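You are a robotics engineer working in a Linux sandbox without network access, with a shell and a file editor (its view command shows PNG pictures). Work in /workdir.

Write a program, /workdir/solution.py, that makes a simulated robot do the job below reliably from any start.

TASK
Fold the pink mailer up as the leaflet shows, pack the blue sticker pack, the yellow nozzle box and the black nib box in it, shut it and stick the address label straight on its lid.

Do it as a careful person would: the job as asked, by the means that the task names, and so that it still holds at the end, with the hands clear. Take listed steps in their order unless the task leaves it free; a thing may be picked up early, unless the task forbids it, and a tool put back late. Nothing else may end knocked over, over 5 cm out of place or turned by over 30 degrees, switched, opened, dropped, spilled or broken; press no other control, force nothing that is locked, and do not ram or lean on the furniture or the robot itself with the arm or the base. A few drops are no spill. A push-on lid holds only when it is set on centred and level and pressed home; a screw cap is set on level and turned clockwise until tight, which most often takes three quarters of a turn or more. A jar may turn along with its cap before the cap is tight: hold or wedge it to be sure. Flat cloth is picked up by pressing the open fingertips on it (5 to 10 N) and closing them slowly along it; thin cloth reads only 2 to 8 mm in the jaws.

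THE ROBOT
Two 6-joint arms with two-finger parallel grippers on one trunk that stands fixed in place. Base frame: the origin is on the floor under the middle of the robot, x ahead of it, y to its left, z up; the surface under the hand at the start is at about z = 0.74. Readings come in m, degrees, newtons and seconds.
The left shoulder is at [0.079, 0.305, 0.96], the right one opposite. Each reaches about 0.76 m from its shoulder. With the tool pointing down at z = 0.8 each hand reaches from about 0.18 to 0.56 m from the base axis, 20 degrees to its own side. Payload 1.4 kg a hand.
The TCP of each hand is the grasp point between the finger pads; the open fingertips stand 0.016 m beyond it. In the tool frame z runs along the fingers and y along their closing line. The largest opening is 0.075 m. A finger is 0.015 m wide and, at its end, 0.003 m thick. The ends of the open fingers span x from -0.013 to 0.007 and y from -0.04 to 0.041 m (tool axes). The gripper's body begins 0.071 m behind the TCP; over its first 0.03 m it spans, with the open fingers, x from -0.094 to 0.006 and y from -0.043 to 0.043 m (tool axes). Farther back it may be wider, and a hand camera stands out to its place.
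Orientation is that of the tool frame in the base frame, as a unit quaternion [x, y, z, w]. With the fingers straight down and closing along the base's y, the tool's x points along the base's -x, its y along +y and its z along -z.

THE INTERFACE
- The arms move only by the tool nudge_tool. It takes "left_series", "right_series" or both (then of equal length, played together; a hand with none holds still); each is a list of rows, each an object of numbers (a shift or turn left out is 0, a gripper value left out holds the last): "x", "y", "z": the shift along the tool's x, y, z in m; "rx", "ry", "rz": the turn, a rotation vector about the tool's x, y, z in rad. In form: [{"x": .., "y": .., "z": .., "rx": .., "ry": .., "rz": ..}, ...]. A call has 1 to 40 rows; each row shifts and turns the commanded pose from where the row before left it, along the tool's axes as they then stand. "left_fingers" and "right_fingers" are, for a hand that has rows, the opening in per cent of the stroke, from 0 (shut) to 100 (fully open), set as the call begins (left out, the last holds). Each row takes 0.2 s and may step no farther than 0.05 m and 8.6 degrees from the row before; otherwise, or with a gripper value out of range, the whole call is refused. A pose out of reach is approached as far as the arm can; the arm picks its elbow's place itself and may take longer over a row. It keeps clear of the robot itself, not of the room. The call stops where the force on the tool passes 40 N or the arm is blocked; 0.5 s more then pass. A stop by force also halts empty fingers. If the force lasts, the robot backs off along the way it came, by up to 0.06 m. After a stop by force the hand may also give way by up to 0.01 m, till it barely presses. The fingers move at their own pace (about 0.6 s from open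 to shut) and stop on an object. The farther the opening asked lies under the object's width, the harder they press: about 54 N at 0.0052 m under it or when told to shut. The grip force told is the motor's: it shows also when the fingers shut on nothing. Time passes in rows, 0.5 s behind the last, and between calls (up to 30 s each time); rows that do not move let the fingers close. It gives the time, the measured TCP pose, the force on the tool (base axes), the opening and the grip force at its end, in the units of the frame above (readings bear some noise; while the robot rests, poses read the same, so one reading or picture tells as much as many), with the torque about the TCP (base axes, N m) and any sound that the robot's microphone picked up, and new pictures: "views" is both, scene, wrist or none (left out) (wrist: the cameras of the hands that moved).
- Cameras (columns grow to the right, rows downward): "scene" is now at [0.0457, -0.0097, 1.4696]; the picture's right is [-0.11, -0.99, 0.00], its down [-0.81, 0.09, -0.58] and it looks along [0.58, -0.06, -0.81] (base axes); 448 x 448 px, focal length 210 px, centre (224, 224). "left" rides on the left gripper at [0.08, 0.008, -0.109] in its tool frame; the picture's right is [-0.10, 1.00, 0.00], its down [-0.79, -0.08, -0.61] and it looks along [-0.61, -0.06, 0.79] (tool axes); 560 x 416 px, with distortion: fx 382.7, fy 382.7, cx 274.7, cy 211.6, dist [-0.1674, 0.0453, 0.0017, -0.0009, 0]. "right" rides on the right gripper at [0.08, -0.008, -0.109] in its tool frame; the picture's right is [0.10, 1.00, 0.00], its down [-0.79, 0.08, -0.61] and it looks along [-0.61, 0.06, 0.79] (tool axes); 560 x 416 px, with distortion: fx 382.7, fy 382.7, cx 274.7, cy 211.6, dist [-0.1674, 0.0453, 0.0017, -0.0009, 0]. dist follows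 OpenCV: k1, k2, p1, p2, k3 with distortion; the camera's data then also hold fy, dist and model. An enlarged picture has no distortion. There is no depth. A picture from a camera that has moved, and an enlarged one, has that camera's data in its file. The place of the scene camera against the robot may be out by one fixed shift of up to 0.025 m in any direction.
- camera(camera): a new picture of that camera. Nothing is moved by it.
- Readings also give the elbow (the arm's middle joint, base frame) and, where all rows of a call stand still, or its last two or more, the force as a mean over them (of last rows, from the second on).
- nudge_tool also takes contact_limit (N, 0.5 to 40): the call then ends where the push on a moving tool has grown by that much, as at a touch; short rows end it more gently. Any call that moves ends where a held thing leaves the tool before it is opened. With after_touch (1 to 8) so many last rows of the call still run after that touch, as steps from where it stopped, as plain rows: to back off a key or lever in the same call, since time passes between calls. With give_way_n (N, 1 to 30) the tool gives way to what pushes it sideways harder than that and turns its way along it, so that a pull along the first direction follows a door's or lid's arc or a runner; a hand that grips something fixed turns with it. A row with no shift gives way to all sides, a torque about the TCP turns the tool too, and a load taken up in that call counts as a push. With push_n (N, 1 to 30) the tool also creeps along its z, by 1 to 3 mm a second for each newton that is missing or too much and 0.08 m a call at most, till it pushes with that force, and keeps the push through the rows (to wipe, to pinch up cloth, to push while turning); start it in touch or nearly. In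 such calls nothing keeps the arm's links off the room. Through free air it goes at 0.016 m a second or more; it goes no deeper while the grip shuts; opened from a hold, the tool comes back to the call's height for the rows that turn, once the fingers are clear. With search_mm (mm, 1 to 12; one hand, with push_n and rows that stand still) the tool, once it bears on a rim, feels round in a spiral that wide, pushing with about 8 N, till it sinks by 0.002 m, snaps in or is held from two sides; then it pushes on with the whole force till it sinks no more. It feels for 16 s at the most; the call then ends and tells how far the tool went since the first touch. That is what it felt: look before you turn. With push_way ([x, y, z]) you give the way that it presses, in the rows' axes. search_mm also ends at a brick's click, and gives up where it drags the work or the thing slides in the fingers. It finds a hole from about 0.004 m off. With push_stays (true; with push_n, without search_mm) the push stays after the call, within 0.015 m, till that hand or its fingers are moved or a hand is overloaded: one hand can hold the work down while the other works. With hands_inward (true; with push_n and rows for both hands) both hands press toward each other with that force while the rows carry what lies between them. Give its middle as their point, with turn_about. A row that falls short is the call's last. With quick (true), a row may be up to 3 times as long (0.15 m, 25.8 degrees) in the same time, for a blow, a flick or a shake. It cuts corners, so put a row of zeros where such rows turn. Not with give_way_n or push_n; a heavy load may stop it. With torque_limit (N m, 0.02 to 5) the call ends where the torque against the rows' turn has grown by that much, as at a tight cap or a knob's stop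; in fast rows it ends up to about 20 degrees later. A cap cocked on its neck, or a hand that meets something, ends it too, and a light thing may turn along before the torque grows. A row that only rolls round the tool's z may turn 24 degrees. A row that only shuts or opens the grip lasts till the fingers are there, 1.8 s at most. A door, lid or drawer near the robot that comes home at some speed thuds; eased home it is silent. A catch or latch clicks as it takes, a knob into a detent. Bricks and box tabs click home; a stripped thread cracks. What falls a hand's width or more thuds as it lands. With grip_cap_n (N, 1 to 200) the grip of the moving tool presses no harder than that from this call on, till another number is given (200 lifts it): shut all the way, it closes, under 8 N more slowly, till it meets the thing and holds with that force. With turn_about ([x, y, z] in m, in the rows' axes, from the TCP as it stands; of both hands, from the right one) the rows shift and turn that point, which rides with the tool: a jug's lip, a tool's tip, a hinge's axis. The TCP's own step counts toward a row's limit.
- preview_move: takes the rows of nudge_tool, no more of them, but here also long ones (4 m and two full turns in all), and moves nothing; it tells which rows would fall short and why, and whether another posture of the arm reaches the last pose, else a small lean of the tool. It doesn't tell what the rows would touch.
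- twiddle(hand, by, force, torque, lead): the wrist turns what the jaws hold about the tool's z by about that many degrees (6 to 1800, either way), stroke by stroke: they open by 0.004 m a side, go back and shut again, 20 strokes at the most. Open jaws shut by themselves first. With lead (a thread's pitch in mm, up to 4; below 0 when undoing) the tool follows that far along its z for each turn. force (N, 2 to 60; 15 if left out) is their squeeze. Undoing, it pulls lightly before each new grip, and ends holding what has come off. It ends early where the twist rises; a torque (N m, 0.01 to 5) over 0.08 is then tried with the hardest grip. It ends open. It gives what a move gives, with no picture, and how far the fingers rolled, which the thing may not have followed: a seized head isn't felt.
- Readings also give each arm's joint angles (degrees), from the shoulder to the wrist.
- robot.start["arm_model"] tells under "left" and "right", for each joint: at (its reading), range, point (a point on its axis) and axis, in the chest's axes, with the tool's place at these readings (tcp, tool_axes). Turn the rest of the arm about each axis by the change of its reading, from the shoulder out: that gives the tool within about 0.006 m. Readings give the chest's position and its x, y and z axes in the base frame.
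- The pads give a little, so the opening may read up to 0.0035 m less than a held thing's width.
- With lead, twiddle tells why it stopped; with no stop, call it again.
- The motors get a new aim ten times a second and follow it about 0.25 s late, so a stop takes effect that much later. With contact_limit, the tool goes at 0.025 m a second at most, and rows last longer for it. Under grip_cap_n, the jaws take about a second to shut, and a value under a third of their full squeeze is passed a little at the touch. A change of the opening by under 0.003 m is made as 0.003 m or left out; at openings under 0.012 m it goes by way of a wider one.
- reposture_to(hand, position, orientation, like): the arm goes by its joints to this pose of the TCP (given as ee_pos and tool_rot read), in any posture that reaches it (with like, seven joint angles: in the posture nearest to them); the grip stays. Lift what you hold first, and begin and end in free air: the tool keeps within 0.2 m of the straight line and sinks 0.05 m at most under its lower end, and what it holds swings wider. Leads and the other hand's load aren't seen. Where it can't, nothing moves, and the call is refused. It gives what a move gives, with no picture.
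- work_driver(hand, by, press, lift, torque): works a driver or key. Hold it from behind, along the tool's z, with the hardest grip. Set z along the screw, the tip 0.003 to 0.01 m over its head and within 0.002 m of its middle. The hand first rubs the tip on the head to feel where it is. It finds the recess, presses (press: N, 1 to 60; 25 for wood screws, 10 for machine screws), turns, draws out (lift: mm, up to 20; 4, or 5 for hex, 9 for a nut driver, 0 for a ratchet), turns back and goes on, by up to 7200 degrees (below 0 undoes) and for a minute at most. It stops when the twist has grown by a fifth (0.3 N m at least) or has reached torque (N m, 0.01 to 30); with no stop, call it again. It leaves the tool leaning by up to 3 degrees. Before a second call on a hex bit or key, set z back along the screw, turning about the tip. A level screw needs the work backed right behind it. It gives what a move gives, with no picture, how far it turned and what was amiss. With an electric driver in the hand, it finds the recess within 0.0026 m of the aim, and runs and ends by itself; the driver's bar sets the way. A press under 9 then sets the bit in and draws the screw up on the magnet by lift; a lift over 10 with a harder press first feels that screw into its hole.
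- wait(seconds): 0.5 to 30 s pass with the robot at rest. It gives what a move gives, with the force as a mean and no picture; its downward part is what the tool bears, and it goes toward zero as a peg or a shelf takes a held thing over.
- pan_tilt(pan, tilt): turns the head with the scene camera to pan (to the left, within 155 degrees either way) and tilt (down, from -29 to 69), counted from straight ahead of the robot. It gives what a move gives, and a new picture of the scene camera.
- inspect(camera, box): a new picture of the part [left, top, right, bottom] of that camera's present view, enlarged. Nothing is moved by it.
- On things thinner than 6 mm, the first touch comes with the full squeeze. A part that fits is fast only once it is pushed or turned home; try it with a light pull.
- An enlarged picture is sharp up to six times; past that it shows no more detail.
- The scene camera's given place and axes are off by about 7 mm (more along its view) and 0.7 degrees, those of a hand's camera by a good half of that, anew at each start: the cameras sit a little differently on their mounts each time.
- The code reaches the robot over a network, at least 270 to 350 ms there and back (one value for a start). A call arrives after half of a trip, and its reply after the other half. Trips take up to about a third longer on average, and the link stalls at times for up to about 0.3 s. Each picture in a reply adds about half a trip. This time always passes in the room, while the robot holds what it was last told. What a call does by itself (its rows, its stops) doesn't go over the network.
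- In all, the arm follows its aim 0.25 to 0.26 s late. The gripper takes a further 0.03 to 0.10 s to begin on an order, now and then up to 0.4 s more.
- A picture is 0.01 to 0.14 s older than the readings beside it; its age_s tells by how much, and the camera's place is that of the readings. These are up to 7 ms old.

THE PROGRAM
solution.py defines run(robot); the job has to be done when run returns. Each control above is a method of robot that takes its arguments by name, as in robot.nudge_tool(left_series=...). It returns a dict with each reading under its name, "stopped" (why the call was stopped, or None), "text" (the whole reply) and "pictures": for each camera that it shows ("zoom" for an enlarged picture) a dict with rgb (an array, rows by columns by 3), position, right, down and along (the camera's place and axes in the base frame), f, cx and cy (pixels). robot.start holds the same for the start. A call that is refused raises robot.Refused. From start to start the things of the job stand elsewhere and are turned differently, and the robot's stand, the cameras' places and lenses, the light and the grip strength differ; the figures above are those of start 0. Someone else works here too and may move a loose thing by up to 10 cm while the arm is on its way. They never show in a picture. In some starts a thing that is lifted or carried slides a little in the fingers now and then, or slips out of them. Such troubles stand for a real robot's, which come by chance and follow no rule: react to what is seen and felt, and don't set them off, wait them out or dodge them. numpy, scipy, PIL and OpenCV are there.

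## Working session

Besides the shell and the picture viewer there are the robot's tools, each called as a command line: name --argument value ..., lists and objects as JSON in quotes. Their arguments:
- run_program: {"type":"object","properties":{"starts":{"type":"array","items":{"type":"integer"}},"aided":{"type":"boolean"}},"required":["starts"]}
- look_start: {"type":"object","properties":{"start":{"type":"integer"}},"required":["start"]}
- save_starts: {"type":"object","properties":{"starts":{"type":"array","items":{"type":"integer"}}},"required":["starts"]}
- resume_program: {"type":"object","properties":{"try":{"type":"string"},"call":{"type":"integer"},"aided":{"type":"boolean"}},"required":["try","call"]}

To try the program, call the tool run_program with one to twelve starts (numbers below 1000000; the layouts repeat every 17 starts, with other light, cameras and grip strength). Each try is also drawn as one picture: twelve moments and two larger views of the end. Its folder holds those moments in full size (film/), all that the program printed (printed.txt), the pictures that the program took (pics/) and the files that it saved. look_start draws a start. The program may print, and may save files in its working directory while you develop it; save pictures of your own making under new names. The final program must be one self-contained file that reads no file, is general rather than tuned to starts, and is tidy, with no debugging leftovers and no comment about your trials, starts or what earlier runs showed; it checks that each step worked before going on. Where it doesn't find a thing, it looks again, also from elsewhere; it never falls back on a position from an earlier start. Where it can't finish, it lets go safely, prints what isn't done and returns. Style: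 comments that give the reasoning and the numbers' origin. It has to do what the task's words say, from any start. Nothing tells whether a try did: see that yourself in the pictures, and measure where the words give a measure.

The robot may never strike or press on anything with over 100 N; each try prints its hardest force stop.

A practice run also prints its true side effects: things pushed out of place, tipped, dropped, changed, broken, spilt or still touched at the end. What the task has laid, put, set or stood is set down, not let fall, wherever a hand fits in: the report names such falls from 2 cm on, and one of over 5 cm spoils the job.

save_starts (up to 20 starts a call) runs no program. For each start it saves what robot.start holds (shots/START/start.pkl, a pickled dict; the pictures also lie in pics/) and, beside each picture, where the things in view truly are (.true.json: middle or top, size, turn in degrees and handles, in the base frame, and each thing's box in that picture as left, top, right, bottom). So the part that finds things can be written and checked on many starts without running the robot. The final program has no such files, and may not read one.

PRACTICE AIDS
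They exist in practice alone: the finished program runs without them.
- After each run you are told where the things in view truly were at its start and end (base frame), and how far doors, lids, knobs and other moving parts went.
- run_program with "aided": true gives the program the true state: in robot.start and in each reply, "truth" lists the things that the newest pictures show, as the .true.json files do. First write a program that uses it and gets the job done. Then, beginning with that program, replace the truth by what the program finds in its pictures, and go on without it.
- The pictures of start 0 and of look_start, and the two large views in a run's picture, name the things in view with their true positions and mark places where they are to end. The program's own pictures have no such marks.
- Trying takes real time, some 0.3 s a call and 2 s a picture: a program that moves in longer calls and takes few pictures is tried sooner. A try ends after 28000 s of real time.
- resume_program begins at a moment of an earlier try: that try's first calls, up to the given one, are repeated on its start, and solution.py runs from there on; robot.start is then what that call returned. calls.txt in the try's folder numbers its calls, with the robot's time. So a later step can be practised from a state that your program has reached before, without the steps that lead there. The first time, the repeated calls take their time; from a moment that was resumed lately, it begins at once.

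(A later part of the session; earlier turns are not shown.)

View /workdir/runs/061_start7/film.png

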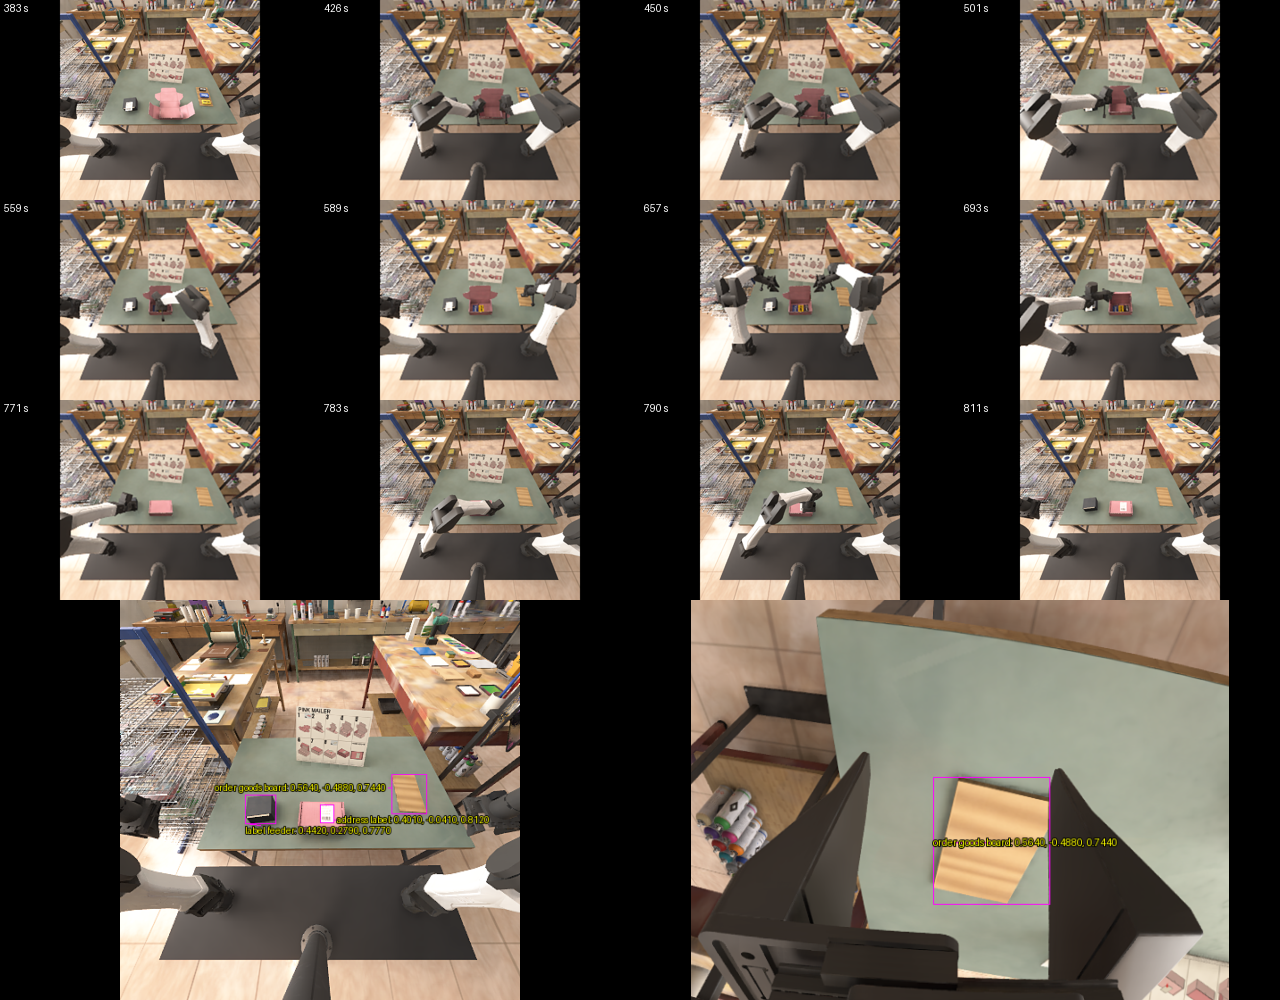

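```bash
cd /workdir && cat src/a_motion.py src/b_mailer.py src/d_hands.py
```

```text
import numpy as np
import cv2
from scipy.ndimage import map_coordinates
from scipy.optimize import least_squares
from scipy.spatial.transform import Rotation

# All lengths are in mm, angles in degrees and forces in N. The world frame is the base frame
# lowered to the table top. The box frame has its origin under the middle of the mailer's floor,
# U to the right along the front wall, V toward the lid and Z up.
U, V, Z = np.eye(3)
ZERO = np.zeros(3)
TABLE = np.array([0.0, 0.0, 740.0])
LEFT, RIGHT = -1, 1                     # a side is the sign of its U coordinate
NAME = {LEFT: "left", RIGHT: "right"}
TIP = np.array([0.0, 0.0, 16.0])        # the fingertips in the tool frame
OPEN = 75.0


class Failed(Exception):
    """A step did not work and cannot be mended."""


def vec(*values):
    return np.array(values, float)


def sin(angle):
    return np.sin(np.radians(angle))


def cos(angle):
    return np.cos(np.radians(angle))


def wrap(angle, period=360.0):
    return (angle + period / 2) % period - period / 2


def cross(a, b):
    """The cross product along the last axis, several times quicker than numpy's for small arrays."""
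    return a[..., [1, 2, 0]] * b[..., [2, 0, 1]] - a[..., [2, 0, 1]] * b[..., [1, 2, 0]]


def spin(rotvec):
    """The matrix of a rotation vector in radians."""
    return cv2.Rodrigues(np.asarray(rotvec, float))[0]


def turn(axis, angle):
    return spin(np.radians(angle) * np.asarray(axis, float) / np.linalg.norm(axis))


def unspin(matrix):
    return Rotation.from_matrix(matrix).as_rotvec()


def tool(camera, *leans):
    """Fingers down with the hand camera toward `camera`; each (way, angle) tips the wrist that way."""
    rot = np.column_stack([camera, cross(-Z, camera), -Z])
    for way, angle in leans:
        rot = turn(cross(Z, way), angle) @ rot
    return rot


def finger(rot, way, gap):
    """The inner edge, in the tool frame, of the tip of the finger that lies toward `way`."""
    return TIP + np.sign(rot[:, 1] @ way) * gap / 2 * V


class Frame:
    """A place and a turn on the table. Yaw 0 is square to the robot, with V pointing ahead."""

    def __init__(self, x, y, yaw):
        self.origin, self.yaw = vec(x, y, 0), yaw
        self.rot = turn(Z, yaw - 90)

    def world(self, points):
        return np.asarray(points) @ self.rot.T + self.origin

    def local(self, points):
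        return (np.asarray(points) - self.origin) @ self.rot

    def pose(self, place, rot, force=ZERO, point=TIP):
        return Pose(self.world(place), self.rot @ rot, self.rot @ force, point)


class Pose:
    """The tool's `point` at `place`, turned by `rot` and pushing with `force`, in the world frame."""

    def __init__(self, place, rot, force=ZERO, point=TIP):
        self.place, self.rot, self.force, self.point = place, rot, force, point

    def at(self, point):
        return self.place + self.rot @ (point - self.point)

    def moved(self, shift=ZERO, force=ZERO):
        return Pose(self.place + shift, self.rot, force, self.point)

    def toward(self, other, share):
        start = self.at(other.point)
        return Pose(start + share * (other.place - start),
                    spin(share * unspin(other.rot @ self.rot.T)) @ self.rot,
                    self.force + share * (other.force - self.force), other.point)


class Arm:
    """One arm: its kinematics, how it truly stands against its readings, and its last command."""

    JOINTS = [0, 1, 3, 4, 5, 6]         # the third of the seven listed joints is fixed
    # N mm per radian, measured by pressing on the table. Commanding the deflection that a force
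    # causes lets a soft arm push with a known force and keep its fingertip in place.
    STIFFNESS = 1000 * vec(270, 430, 270, 18, 18, 11)

    def __init__(self, start, side):
        self.name = NAME[side]
        model = start["arm_model"][self.name]
        chest, axes = 1000 * np.array(start["chest position"]) - TABLE, np.array(start["chest axes"])
        self.home = np.radians(model["at"])[self.JOINTS]
        self.low, self.high = np.radians(model["range"])[self.JOINTS].T
        self.points = 1000 * np.array(model["point"])[self.JOINTS] @ axes + chest
        self.axes = np.array(model["axis"])[self.JOINTS] @ axes
        self.axes /= np.linalg.norm(self.axes, axis=1, keepdims=True)
        self.tcp = 1000 * np.array(model["tcp"]) @ axes + chest
        self.rot = spin(unspin((np.array(model["tool_axes"]) @ axes).T))
        self.offsets = np.zeros(6)      # true joint angles less the read ones
        self.shift = np.zeros(3)        # true place of the shoulder less the modelled one
        self.mount = np.zeros(6)        # the hand camera's error on its mount: shift, rotation vector
        self.longer = 0.0               # how much lower the fingertips touch than the camera showed
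        self.read(start)
        self.rebase()

    def read(self, reply):
        self.joints = np.radians(reply[self.name + "_joint angles"])[self.JOINTS]
        self.reading = (1000 * np.array(reply[self.name + "_ee_pos"]) - TABLE,
                        Rotation.from_quat(reply[self.name + "_tool_rot"]).as_matrix())
        self.gap = 1000 * reply[self.name + "_finger_gap"]
        self.force = np.array(reply[self.name + "_force"])

    def rebase(self):
        """After a stop the robot's command is the pose that it has reached."""
        self.command, self.aim, self.seed = self.reading, self.here(), self.joints + self.offsets

    def chain(self, joints):
        """The TCP, the tool's rotation, and a point and the axis of each joint."""
        rot, shift, points, axes = np.eye(3), ZERO, np.empty((6, 3)), np.empty((6, 3))
        for i in range(6):
            points[i], axes[i] = rot @ self.points[i] + shift, rot @ self.axes[i]
            step = spin(axes[i] * (joints[i] - self.home[i]))
            rot, shift = step @ rot, step @ (shift - points[i]) + points[i]
        return rot @ self.tcp + shift, rot @ self.rot, points, axes

    def true_pose(self, joints, reading):
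        """The read pose, corrected by what the joint offsets do to the model."""
        place, rot = self.chain(joints)[:2]
        true_place, true_rot = self.chain(joints + self.offsets)[:2]
        return reading[0] + true_place - place + self.shift, true_rot @ rot.T @ reading[1]

    def here(self, point=TIP):
        place, rot = self.true_pose(self.joints, self.reading)
        return Pose(place + rot @ point, rot, ZERO, point)

    def lengthen(self, error):
        self.longer, self.shift = self.longer + error, self.shift - error * Z
        self.aim = self.aim.moved(-error * Z, self.aim.force)

    def solve(self, pose, seed=None, margin=1.0):
        """True joint angles for a pose, `margin` degrees inside their limits, and the miss in mm."""
        joints = self.seed if seed is None else seed
        target, room = pose.at(ZERO) - self.shift, np.radians(margin)
        for _ in range(40):
            place, rot, points, axes = self.chain(joints)
            error = np.r_[target - place, 200 * unspin(pose.rot @ rot.T)]
            if np.linalg.norm(error) < 0.02:
                break
            jacobian = np.r_[cross(axes, place - points).T, 200 * axes.T]
            step = jacobian.T @ np.linalg.solve(jacobian @ jacobian.T + 50 * np.eye(6), error)
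            joints = np.clip(joints + step / max(1, np.abs(step).max() / 0.4),
                             self.low + self.offsets + room, self.high + self.offsets - room)
        return joints, np.linalg.norm(error)

    def order(self, pose):
        """The pose to command, in the robot's own terms, so that the tool truly gets to `pose`."""
        self.seed, self.miss = self.solve(pose)
        if self.miss > 1:               # at a joint's limit the search can stray; start it afresh
            self.seed, self.miss = min((self.seed, self.miss), self.solve(pose, self.home), key=lambda found: found[1])
        points, axes = self.chain(self.seed)[2:]
        bend = cross(axes, pose.place - self.shift - points) @ pose.force / self.STIFFNESS
        return self.chain(np.clip(self.seed - self.offsets + bend, self.low + 0.01, self.high - 0.01))[:2]


class Rig:
    """Both arms and the cameras, moved through lists of poses."""

    def __init__(self, robot):
        self.robot = robot
        self.arm = {side: Arm(robot.start, side) for side in NAME}
        self.reply = robot.start
        self.heard = ""
        self.slack = {}                 # holds that a stop has undone, to be taken up before the next move

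    def take(self, reply):
        self.reply = reply
        self.heard += reply["text"]
        for arm in self.arm.values():
            arm.read(reply)
        return reply

    def rows(self, ways, step):
        """Commands for each hand along its way; the hands reach their n-th poses together."""
        commands = {side: [self.arm[side].command] for side in ways}
        for i in range(max(map(len, ways.values()))):
            legs = {side: (self.arm[side].aim, way[min(i, len(way) - 1)]) for side, way in ways.items()}
            count = 1
            for a, b in legs.values():
                length = max(np.linalg.norm(b.at(p) - a.at(p)) for p in (ZERO, b.point))
                angle = np.degrees(np.linalg.norm(unspin(b.rot @ a.rot.T)))
                # Forces are ramped by 5 N a row, so that the arm does not ring.
                count = max(count, length / step, angle / 7.5, np.linalg.norm(b.force - a.force) / 5)
            count = int(np.ceil(count - 1e-6))
            for k in range(1, count + 1):
                for side, (a, b) in legs.items():
                    commands[side].append(self.arm[side].order(a.toward(b, k / count)))
                    self.arm[side].aim = b
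        rows = {side: [] for side in ways}
        for k in range(len(commands[side]) - 1):
            legs = {side: (*c[k], c[k + 1][0] - c[k][0], unspin(c[k][1].T @ c[k + 1][1]))
                    for side, c in commands.items()}
            # A row may step 50 mm and 8.6 degrees (0.15 rad) at most.
            parts = int(max(max(np.linalg.norm(d) / 49, np.linalg.norm(w) / 0.147)
                            for _, _, d, w in legs.values())) + 1
            for side, (_, rot, shift, twist) in legs.items():
                for j in range(parts):
                    local = (rot @ spin(twist * j / parts)).T @ shift / 1000
                    rows[side].append(np.r_[local, twist] / parts)
        return rows

    def go(self, ways, step=45.0, gaps=None, hold=0, views=None, **options):
        """Move along `ways` (side: a pose or a list of them) at `step` mm a row, then rest `hold` rows.

        `gaps` (side: opening) are set as the move begins. Returns whether the move ran to its end.
        """
        slack, self.slack = {side: pose for side, pose in self.slack.items() if side not in ways}, {}
        if slack:
            self.go(slack)
        ways = {side: way if isinstance(way, list) else [way] for side, way in ways.items()}
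        rows = {side: r + [np.zeros(6)] * hold for side, r in self.rows(ways, step).items()}
        total = len(next(iter(rows.values())))
        for first in range(0, total, 40):
            call = dict(options, views=views) if views and first + 40 >= total else dict(options)
            for side, series in rows.items():
                arm, series = self.arm[side], series[first:first + 40]
                call[arm.name + "_series"] = [dict(zip(("x", "y", "z", "rx", "ry", "rz"), map(float, row)))
                                              for row in series]
                if gaps and side in gaps:
                    call[arm.name + "_fingers"] = float(np.clip(100 * gaps[side] / OPEN, 0, 100))
                for row in series:
                    place, rot = arm.command
                    arm.command = place + rot @ (1000 * row[:3]), rot @ spin(row[3:])
            reply = self.take(self.robot.nudge_tool(**call))
            short = [side for side in NAME if reply["stopped"] or NAME[side] + " hand out of reach" in reply["text"]]
            for side in short:
                if side not in ways and self.arm[side].aim.force.any():
                    self.slack[side] = self.arm[side].aim
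                self.arm[side].rebase()
            if short:
                return False
        return True

    def move(self, side, way, step=45.0, gap=None, **options):
        return self.go({side: way}, step, None if gap is None else {side: gap}, **options)

    def grip(self, side, gap, hold=3, **options):
        """Set the opening without moving. Returns the opening reached."""
        self.move(side, self.arm[side].aim, gap=gap, hold=hold, **options)
        return self.arm[side].gap


# The blank's die line, measured in pictures: for each panel its parent, its crease (a point and the
# way in which the panel runs out from it) and its outline. Side panels are given for the right side.
CARD = 3.0
MIDDLE_PANELS = {
    "floor": (None, None, None, [(-103, -64), (103, -64), (103, 64), (-103, 64)]),
    "front": ("floor", (0, -64), (0, -1), [(-100, -135), (100, -135), (100, -64), (-100, -64)]),
    "back": ("floor", (0, 64), (0, 1), [(-100, 64), (100, 64), (100, 135), (-100, 135)]),
    "lid": ("back", (0, 135), (0, 1), [(-92.5, 135), (92.5, 135), (92.5, 260), (-92.5, 260)]),
    "tuck": ("lid", (0, 260), (0, 1), [(-87.7, 260), (87.7, 260), (87.7, 305.5), (82, 319.6), (67.7, 325.5),
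                                       (-67.7, 325.5), (-82, 319.6), (-87.7, 305.5)]),
}
SIDE_PANELS = {
    "front ear": ("front", (100, 0), (1, 0), [(100, -134), (135, -131), (159.5, -117), (159.5, -66), (100, -66)]),
    "back ear": ("back", (100, 0), (1, 0), [(100, 66), (159.5, 66), (159.5, 117), (135, 131), (100, 134)]),
    "outer": ("floor", (103, 0), (1, 0), [(103, -65), (174.3, -65), (174.3, 65), (103, 65)]),
    "top": ("outer", (174.3, 0), (1, 0), [(174.3, -61), (181, -61), (181, 61), (174.3, 61)]),
    "inner": ("top", (181, 0), (1, 0), [(181, -61), (249.4, -58), (249.4, 58), (181, 61)]),
    "wing": ("lid", (92.5, 0), (1, 0), [(92.5, 136), (112, 141), (130, 154), (144, 171), (154.5, 190),
                                        (154.5, 232), (92.5, 253)]),
}


def panel_table():
    """Panels by name, or by (name, side): parent, crease point, crease axis, outline."""
    table = {}
    for side, panels in ((None, MIDDLE_PANELS), (LEFT, SIDE_PANELS), (RIGHT, SIDE_PANELS)):
        mirror = vec(side or 1, 1, 1)
        for name, (parent, point, way, outline) in panels.items():
            corners = np.column_stack([outline, np.zeros(len(outline))]) * mirror
            crease = (vec(*point, CARD / 2) * mirror, cross(vec(*way, 0) * mirror, Z)) if parent else (None, None)
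            table[(name, side) if side else name] = ((parent, side) if parent in SIDE_PANELS else parent,
                                                     *crease, corners[::side or 1])
    return table


PANELS = panel_table()


def fold(angles):
    """Rotation and shift of each panel in the box frame when the creases stand at `angles`."""
    placed = {"floor": (np.eye(3), ZERO)}
    for key, (parent, point, axis, _) in PANELS.items():
        if parent:
            rot, shift = placed[parent]
            bend = turn(axis, angles.get(key, 0.0))
            placed[key] = rot @ bend, shift + rot @ (point - bend @ point)
    return placed


def slabs(angles):
    """The corners of each panel's two faces in the box frame."""
    return {key: np.r_[PANELS[key][3], PANELS[key][3] + CARD * Z] @ rot.T + shift
            for key, (rot, shift) in fold(angles).items()}


class Hands:
    """Moves that all steps share. Places are in the box frame."""

    def at(self, place, rot, force=ZERO, point=TIP):
        return self.box.pose(vec(*place), rot, force, point)

    def felt(self, side):
        """Where the point that the hand was last aimed by has got to."""
        arm = self.rig.arm[side]
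        return self.box.local(arm.here(arm.aim.point).place)

    def way_to(self, side, pose, height):
        """Straight up to `height`, across and down to `pose`."""
        now = self.rig.arm[side].aim
        rise = [p.moved(max(0.0, height - p.at(TIP)[2]) * Z) for p in (now, pose)]
        return rise + [pose]

    def hop(self, poses, height, gaps=None, **options):
        return self.rig.go({side: self.way_to(side, pose, height) for side, pose in poses.items()},
                           gaps=gaps, **options)

    def unload(self, side):
        """End a push before the hand leaves, or its sprung-back arm would drag the card."""
        return self.rig.move(side, self.rig.arm[side].aim.moved())

    def take_stand(self, side, pose, place, rot, force, height):
        """This hand goes to `pose`; the other holds the card down at `place` with its shut fingertips."""
        work, hold = self.way_to(side, pose, height), self.way_to(-side, self.at((*place, 14), rot), height)
        # The working hand makes room before the other comes in.
        self.rig.go({side: work, -side: hold[:1] + hold}, gaps={side: WIDE, -side: 0})
        self.st('hop') #dbg
        self.press(-side, place, rot, force)

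    def press(self, side, place, rot, force):
        self.rig.move(side, [self.at((*place, 8), rot), self.at((*place, CARD), rot, -5 * Z)], 6, hold=1)
        self.rig.move(side, self.at((*place, self.felt(side)[2]), rot, (4 - force) * Z))
```

```bash
cd /workdir && cat src/f_fold.py
```

```text
PALM = vec(6, 0, -71)                   # the front edge of the gripper's body in the tool frame
WIDE = 64.0                             # the opening at which one finger works and the other is clear


class Folding(Seeing):
    """Steps 2 to 5 of the leaflet."""

    def achieve(self, trouble, done, action, *creases, tries=3):
        """Repeat `action` until a look at the mailer and its `creases` shows that it is `done`."""
        while not done():
            if tries == 0:
                raise Failed(trouble)
            tries -= 1
            action()
            self.look(*creases)

    def near(self):
        """The hand on whose side the mailer stands."""
        return RIGHT if self.box.origin[1] < 25 else LEFT

    def lift_edge(self, side, edge, inward, length, rot, top=60):
        """Raise a flat flap by friction: a fingertip is pushed against its edge and led along its arc."""
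        arm, edge, point = self.rig.arm[side], vec(*edge, 0), finger(rot, -inward, WIDE)

        def at(place, force=ZERO):
            return self.at(place, rot, force, point)

        def arc(angle):
            radial, up = cos(angle) * inward - sin(angle) * Z, sin(angle) * inward + cos(angle) * Z
            return at(start + length * (inward - radial), min(8, 4 + 1.5 * angle) * radial + min(angle / 5, 2) * up)
        for clearance in (6, 8, 4.5):
            clear = edge - clearance * inward
            self.rig.move(side, [at(clear + 25 * Z), at(clear + 8 * Z)], 25, gap=WIDE, hold=1)
            aim = clear + (clear + 8 * Z - self.felt(side))
            self.rig.move(side, at(aim, -8 * Z), 3, hold=1)
            self.st('touch', side) #dbg
            # The rubber tip sticks to the table till its load is nearly gone. Eased off by half a
            # millimetre a row it then slides into the edge; any faster and it shoots over the card.
            start = aim + self.felt(side)[2] * Z + clearance * inward
            rises = [*np.arange(0, 3.5, 0.5), 3.6, 4.4, 6, 8.5, 12, 17, 22]
            self.rig.move(side, [at(start, 4 * inward - 4 * Z)] + [arc(np.degrees(rise / length)) for rise in rises])
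            self.st('22', side, -side) #dbg
            # A tip that has slipped off springs inward by the 17 mm or so that the push bends the arm.
            lifted = (self.felt(side) - edge) @ inward < 13
            if lifted:
                self.rig.move(side, [arc(a) for a in range(26, top + 1, 6)])
                self.st('top', side, -side) #dbg
            self.rig.move(side, [arm.aim.moved(force=arm.aim.force / 3), arm.aim.moved(self.box.rot @ (8 * Z - 30 * inward))], 12)
            if lifted:
                return True
        return False

    def fold_flat(self, side, crease, inward, length, rot, hold, start, push, end=180):
        """Push a flap that rests at `start` over until it lies on the card: only then does it rest upright."""
        crease, radius, point = vec(*crease, CARD), length - 20, finger(rot, -inward, WIDE)
        # The fingertip lies under the flap, 15 mm down the slanting pad from where the edge touches.
        under = min(15, length * sin(start) + 1) * ((rot[:, 2] @ inward) / -rot[2, 2] * inward - Z)

        def at(place, force=ZERO):
            return self.at(crease + place, rot, force, point)

        def on_edge(angle, force, short=0.0):
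            return at(under + length * sin(angle) * Z - (length * cos(angle) + short) * inward, force * inward)

        def on_face(angle, force=0.0):
            return at(radius * (sin(angle) * Z - cos(angle) * inward), force * (sin(angle) * inward + cos(angle) * Z))
        self.rig.move(side, [on_edge(start, 0, 14).moved(40 * Z), on_edge(start, 0, 14)], 25, gap=WIDE)
        # The tip rises with the flap's edge at first: sliding up the pad it would lock by friction.
        rise = [on_edge(a, push) for a in np.linspace(start + 5, 45, 4)] if start < 40 else []
        self.rig.move(side, [on_edge(start, 0, -1), on_edge(start + 1, 0.6 * push)] + rise, 8)
        self.st('45', side, -side) #dbg
        self.rig.move(side, [on_edge(max(a, start + 1), push * share) for a, share in ((56, 0.9), (67, 0.75), (78, 0.65))], 10)
        self.st('78', side, -side) #dbg
        self.rig.move(side, [on_face(a, 0.7 * push) for a in range(92, 130, 12)], 10)
        self.st('128', side, -side) #dbg
        flat = [on_face(a) for a in range(140, 170, 12)] + [at(radius * inward + 3 * Z, -8 * Z)]
        self.rig.move(side, flat if end == 180 else on_face(end, 0.7 * push), 10, hold=hold)
        self.st('flat', side, -side) #dbg
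        self.rig.move(side, [on_face(a) for a in (min(150, end), 120, 90)] + [at(height * Z - 25 * inward) for height in (radius, 95)], 25)
        self.st('rest', side) #dbg

    def slide_blank(self, target):
        """Two fingertips on the side walls slide and turn the blank."""
        way = turn(Z, -wrap(self.box.yaw - target.yaw) / 2) @ U
        rot = {s: target.rot @ tool(-V, (s * U, 12), (-V, 8)) for s in NAME}
        frames = [Frame(*(self.box.origin + k * (target.origin - self.box.origin))[:2],
                        self.box.yaw + k * wrap(target.yaw - self.box.yaw)) for k in np.linspace(0, 1.2, 7)]
        spots = {s: [f.world(s * 140 * way + CARD * Z) for f in frames] for s in NAME}
        self.hop({s: Pose(p[0] + 10 * Z, rot[s]) for s, p in spots.items()}, 110, {LEFT: 0, RIGHT: 0})
        self.rig.go({s: [Pose(p[0], rot[s]), Pose(p[0], rot[s], -12 * Z)] for s, p in spots.items()}, 6, hold=1)
        # Under this load the middle of the tips reads 2.3 mm over the table when they are on the card.
        for arm in self.rig.arm.values():
            arm.lengthen(np.clip(arm.here().place[2] - 2.3, -4, 4) if not MOCK else 0)
        print('longer', *[round(arm.longer, 1) for arm in self.rig.arm.values()]) #dbg
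        slip = {s: self.rig.arm[s].here().place - p[0] for s, p in spots.items()}
        # The card slides on the table at a third of the load; the rubber tips hold three times that.
        pull = {s: 4 * (p[-1] - p[0]) / max(10, np.linalg.norm(p[-1] - p[0])) - 12 * Z for s, p in spots.items()}
        self.rig.go({s: [Pose(q, rot[s], pull[s]) for q in p[1:]] for s, p in spots.items()}, 15)
        aims = {s: p[-1] for s, p in spots.items()}
        for _ in range(2):
            lag = {s: (spots[s][-1] + slip[s] - self.rig.arm[s].here().place) * (U + V) for s in NAME}
            if max(map(np.linalg.norm, lag.values())) > 3:
                aims = {s: aims[s] + lag[s] for s in NAME}
                self.rig.go({s: Pose(aims[s], rot[s], pull[s]) for s in NAME}, 8)
        ends = {s: self.rig.arm[s].here().place * (U + V) + CARD * Z for s in NAME}
        self.rig.go({s: [Pose(p, rot[s], -12 * Z), Pose(p, rot[s]), Pose(p + 30 * Z, rot[s])] for s, p in ends.items()}, 12)
        self.box = target

    def square_blank(self, target, slack):
        """Slide the blank to `target` unless it lies there already, to within `slack` mm."""
        def there():
            miss = self.box.origin - target.origin
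            return abs(miss[0]) < slack and abs(miss[1]) < 2 * slack and abs(wrap(self.box.yaw - target.yaw)) < slack / 2
        self.achieve("the blank does not slide into place", there, lambda: self.slide_blank(target), tries=5)

    def crease_back_ear(self, side):
        out, angle = side * U, self.angles.get(("back ear", side), 0)
        rot = tool(-V, (out, 8), (-V, 4))
        self.take_stand(side, self.at((side * (130 if angle < 10 else 175), 92, 40 + angle), rot),
                        (-side * 35, 45), tool(-V, (-out, 25), (-V, 10)), 22, 100)
        self.st('hold', -side) #dbg
        if angle >= 10 or self.lift_edge(side, (side * 159.5, 92), -out, 60, rot):
            self.fold_flat(side, (side * 100, 92), -out, 60, tool(-V, (out, 22), (-V, 10)), 5, max(16, angle - 8), 3)
            self.angles["back ear", side] = 95
        self.unload(-side)

    def pinch_front(self, side):
        """The front crease is too stiff for a push on the edge alone. So one fingertip stands on the crease,
        the other closes into the thumb notch, and the hand rolls over the first one."""
        arm, rot, far = self.rig.arm[side], tool(side * U, (-V, 2)), vec(0, -64, CARD)
        point = finger(rot, V, OPEN)
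        self.hop({side: self.at(far + 8 * Z, rot, ZERO, point), -side: self.at((-side * 200, 0, 150), tool(-V, (-side * U, 15)))},
                 60, {side: OPEN, -side: 0}, hold=1)
        aim = far + (far + 8 * Z - self.felt(side))
        # 20 N bends the wrist enough to level the two tips on table and card.
        self.rig.move(side, [self.at(aim, rot, ZERO, point), self.at(aim - 37 * V - 2 * Z, rot, -20 * Z)], 3, hold=1)
        self.st('press', side) #dbg
        pinched = self.rig.move(side, arm.aim, gap=0, hold=6, grip_cap_n=12) and arm.gap > 55
        self.st('shut', side) #dbg
        if pinched or MOCK:
            point = finger(rot, V, arm.gap if not MOCK else 62)
            pivot = self.box.local(arm.here(point).place)
            self.rig.move(side, [self.at(pivot, turn(-U, a) @ rot, -22 * Z, point)
                                 for a in (1, 2, 3, 4, 6, 8, 10, 12, 15, 18, 21, 25, 30, 35)], hold=8)
            self.st('35', side) #dbg
        self.rig.move(side, arm.aim.moved(), gap=OPEN, hold=2)
        self.rig.move(side, [arm.aim.moved(20 * Z), self.at((0, -95, 75), rot)], 25)
        self.st('rest') #dbg
        self.angles["front"] = 15

    def fold_front(self, side):
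        out, angle = side * U, self.angles.get("front", 0)
        if angle < 8:
            return self.pinch_front(side)
        rot, hold, u = tool(out, (out, 31), (-V, 6)), tool(-V, (V, 3), (-out, 38)), side * 70
        self.take_stand(side, self.at((u, -111 - angle / 2, 50 + angle / 2), rot), (side * 3, 28), hold, 30, 60 + angle / 2)
        self.st('hold', -side) #dbg
        holder = self.rig.arm[-side].aim
        self.rig.move(-side, holder.moved(force=holder.force - 4 * self.box.rot @ V))
        self.hint({'front': 90}) #dbg
        self.fold_flat(side, (u, -64), V, 71, rot, 30, 12 if angle < 24 else angle - 3, 8, 138)
        self.unload(-side)
        self.angles["front"] = 81

    def sweep(self, side, crease, along, inward, rot, radius, gap, squeeze, hold):
        """Fold a flap flat in the air. It runs out `along` from the crease and is to turn `inward`."""
        point = finger(rot, inward, gap)
        arc = [self.at(crease + radius * (cos(a) * along + sin(a) * inward), rot, ZERO, point)
               for a in range(-50, 161, 15)]
        self.rig.move(side, arc, 12)
        self.st('swept', side, -side) #dbg
        self.rig.move(side, self.at(crease - radius * along + 2 * inward, rot), 5, gap=0, hold=hold, grip_cap_n=squeeze)
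        self.st('clamped', side, -side) #dbg

    def fold_front_ear(self, side):
        out = side * U
        rot, hold = tool(out, (out, 33)), tool(-out, (-out, 33))
        self.rig.go({-side: self.way_to(-side, self.at((-side * 68, -64, 50), hold), 110),
                     side: self.way_to(side, self.at((side * 123, -92, 42), rot, ZERO, finger(rot, V, 52)), 110)},
                    gaps={side: 52, -side: 50})
        self.rig.grip(-side, 0, grip_cap_n=40)
        self.st('wall held', -side) #dbg
        self.sweep(side, vec(side * 100, -64, 42), out, V, rot, 36, 52, 15, 10)
        self.rig.move(side, self.at((side * 64, -62, 42), rot), gap=52, hold=2)
        self.rig.move(side, [self.at((side * 64, -62, 100), rot)], 20)
        self.rig.grip(-side, 50)
        self.angles["front ear", side] = 95
        self.st('ear', side) #dbg

    def raise_side(self, side):
        out = side * U
        rot, hold = tool(-V, (out, 8)), tool(-V, (-V, 15), (-out, 18))
        self.take_stand(side, self.at((side * 220, 0, 40 + self.angles.get(("inner", side), 0)), rot), (-side * 12, -5), hold, 22, 130)
        self.st('hold', -side) #dbg
        if self.angles.get(("inner", side), 0) < 12 and not self.lift_edge(side, (side * 249.4, 0), -out, 72, rot):
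            return self.unload(-side)
        self.rig.move(side, self.at((side * 262, 0, 95), rot), 25)
        self.rig.grip(side, 0)
        self.rig.move(side, [self.at((side * 262, 0, 14), rot), self.at((side * 252, 0, 7), rot)], 25)
        rot = tool(-V, (out, 25))
        self.st('before', side) #dbg
        self.rig.move(side, [self.at((side * (103 + 118 * cos(a)), 0, 118 * sin(a)), tool(-V, (out, min(25, 8 + a / 2))))
                             for a in range(10, 61, 10)], 15)
        self.st(60, side, -side) #dbg
        self.rig.move(side, [self.at((side * (103 + 118 * cos(a)), 0, 118 * sin(a)), rot) for a in range(70, 101, 10)]
                      + [self.at((side * 62, 0, 100), rot)], 15)
        self.st(110, side, -side) #dbg
        self.rig.move(side, [self.at((side * 110, 0, 118), rot), self.at((side * 170, 0, 105), rot),
                             self.at((side * 200, 0, 105), rot), self.at((side * 200, 0, 160), rot)], 25)
        self.angles.update({("outer", side): 36, ("top", side): 10, ("inner", side): 30})
        self.st('rest', side) #dbg
        self.unload(-side)

    def raise_back(self, side):
        """Swing the back wall upright by its ears, hand over hand. This hand ends up holding it."""
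        crease = vec(0, 64, CARD / 2)

        def on_ear(hand, slant, angle, above=0.0):
            """The hand on its ear, leaning `slant` degrees less than the wall has turned."""
            rot = tool(-V, (-V, angle - slant))
            return self.at(crease + turn(U, angle) @ vec(hand * 99, 38, 38) - above * rot[:, 2], rot)
        grips = ((side, -6, 0, 33), (-side, 19, 32, 57), (side, 44, 56, 85))
        self.hop({hand: on_ear(hand, slant, start, 45) for hand, slant, start, _ in grips[:2]}, 130, {LEFT: 36, RIGHT: 36})
        for i, (hand, slant, start, end) in enumerate(grips):
            self.rig.move(hand, [on_ear(hand, slant, start, 45), on_ear(hand, slant, start)], 20)
            self.rig.grip(hand, 0, grip_cap_n=200)
            self.st('ear held', hand) #dbg
            if i:
                self.rig.grip(-hand, 36)
                aside = on_ear(-hand, 30, 57, 60) if i == 1 else self.at((-hand * 170, 0, 130), tool(-V, (-V, 30), (-hand * U, 20)))
                self.rig.move(-hand, [on_ear(-hand, grips[i - 1][1], start, 40), aside], 25)
            self.hint({'back': (start + end) / 2}) if i == 9 else 0 #dbg
            self.rig.move(hand, [on_ear(hand, slant, a) for a in np.linspace(start, end, 6)[1:]])
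            self.hint({'back': end}) #dbg
            self.st('swung', hand) #dbg
        # The push on the ear keeps the floor flat on the table against the crease's spring.
        self.rig.move(side, on_ear(side, 44, 85).moved(force=-14 * Z), hold=1)
        self.st('held', side) #dbg

    def roll_side(self, side):
        """Raise a side's outer wall and roll its inner wall over the ears until both tabs click into the floor."""
        arm, out, v = self.rig.arm[side], side * U, 24
        self.rig.heard = ""

        def rot(tilt):
            return tool(-V, (-V, 44), (out, tilt))

        def inner(centre, radius, angle, tilt, push=0.0, gap=44):
            """The inner fingertip `angle` inward of straight above `centre`, pushing on along its arc."""
            radial, onward = cos(angle) * Z - sin(angle) * out, -sin(angle) * Z - cos(angle) * out
            return self.at(103 * out + (v - 2) * V + centre * Z + radius * radial, rot(tilt), push * onward, finger(rot(tilt), -out, gap) + 6 * U)

        def astride(tilt, gap, z, force):
            """The outer finger lies against the outer wall: with its tip, or leaning inward with its face."""
            return self.at((side * (104.5 + max(0.0, -sin(tilt)) * (73 - z)), v, z), rot(tilt), -force * Z, finger(rot(tilt), out, gap))

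        def on_ridge(z, force):
            return self.at((side * 99.5, v - 65, z), rot(0), -force * Z, PALM)

        def locked():
            return "click" in self.rig.heard or MOCK and self.mock_click
        for reach in (36, 44):
            self.hop({side: inner(1.5, 140, -62, 20)}, 135, {side: 44})
            self.st('ready', side, -side); self.mock_click = False #dbg
            self.hint({(k, side): 90 for k in ('outer', 'top', 'inner')}) #dbg
            self.rig.move(side, [inner(1.5, reach + r, a, tilt, 1.5)
                                 for r, a, tilt in ((80, -52, 24), (74, -35, 32), (70, -15, 40), (70, 0, 40))], 10)
            self.st('up', side, -side) #dbg
            for way in (((1, 25, 40, 110), (1, 50, 40, 155), (0.9, 75, 40, 190)), ((0.85, 100, 38, 210), (0.85, 120, 32, 230))):
                self.rig.move(side, [inner(73, share * reach, a, tilt, moment / reach) for share, a, tilt, moment in way], reach / 8, hold=1)
                self.st(way[-1][1], side, -side) #dbg
            # A tip that has slipped off the ridge springs outward past the wall.
            if self.felt(side) @ out < 103 or MOCK:
                break
            self.rig.move(side, arm.here().moved(self.box.rot @ (50 * out + 30 * Z)))
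        else:
            raise Failed(f"the {NAME[side]} inner wall does not fold")
        for tilt, gap, z, force in ((14, 32, 42, 3), (0, 26, 30, 1)):
            for _ in range(4):
                if self.rig.move(side, astride(tilt, gap, z, force), 8, gap=gap, hold=1, grip_cap_n=20):
                    break
            self.st(tilt, side, -side) #dbg
        for _ in range(5):
            # A hard squeeze lays the inner wall flat. Leaning inward, it also lifts a wall whose tabs drag on the floor.
            self.rig.move(side, astride(-6, 16, 29, 0), 8, gap=0, hold=6, grip_cap_n=45)
            self.st('squeezed', side, -side) #dbg
            # The fingers' friction would bear the palm's push. So they only just keep the wall over
            # its slots, and let go and take hold again while the palm rolls the ridge over.
            self.rig.move(side, astride(0, 12, 27, 0), gap=12, hold=1, grip_cap_n=4)
            self.st('eased', side, -side) #dbg
            for z, force, gap in ((78, 10, 0), (76, 18, 0), (74, 23, 0), (74, 23, 12), (74, 23, 0), (74, 23, 12), (74, 23, 0)):
                self.rig.move(side, on_ridge(z, force), 3, gap=gap, hold=3)
                self.st(gap, side, -side); self.mock_click = force == 23 #dbg
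                if locked():
                    self.rig.move(side, on_ridge(75, 12), gap=0, hold=3, grip_cap_n=10)
                    return
            self.rig.move(side, on_ridge(83, 0), gap=18, hold=1)
            if locked():
                return self.rig.move(side, on_ridge(75, 12), gap=0, hold=3, grip_cap_n=10)
        raise Failed(f"the tabs of the {NAME[side]} wall do not lock")

    def roll_sides(self, holder):
        self.raise_back(holder)
        self.roll_side(-holder)
        self.unload(holder)
        self.rig.grip(holder, 40)
        self.st('let go', LEFT, RIGHT) #dbg
        self.roll_side(holder)
        # Both hands now slide the box to where the lid is easiest to reach, on the patch that the blank covered.
        grips = {s: self.rig.arm[s].here() for s in NAME}
        start, self.box = self.box, Frame(410, self.box.origin[1] - np.clip(self.box.origin[1], -145, 145), 0)
        self.rig.go({s: [grip, self.at(start.local(grip.place), start.rot.T @ grip.rot)] for s, grip in grips.items()}, 15, hold=1)
        self.rig.go({s: self.rig.arm[s].aim for s in NAME}, gaps={LEFT: 36, RIGHT: 36}, hold=3)
        self.rig.go({s: self.rig.arm[s].aim.moved(100 * Z) for s in NAME}, 25)
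        self.angles = {key: 90.0 for key in PANELS if key != "floor" and "lid" not in lineage(key)} | {"lid": 0.0}
        self.st('rolled', LEFT, RIGHT) #dbg
```

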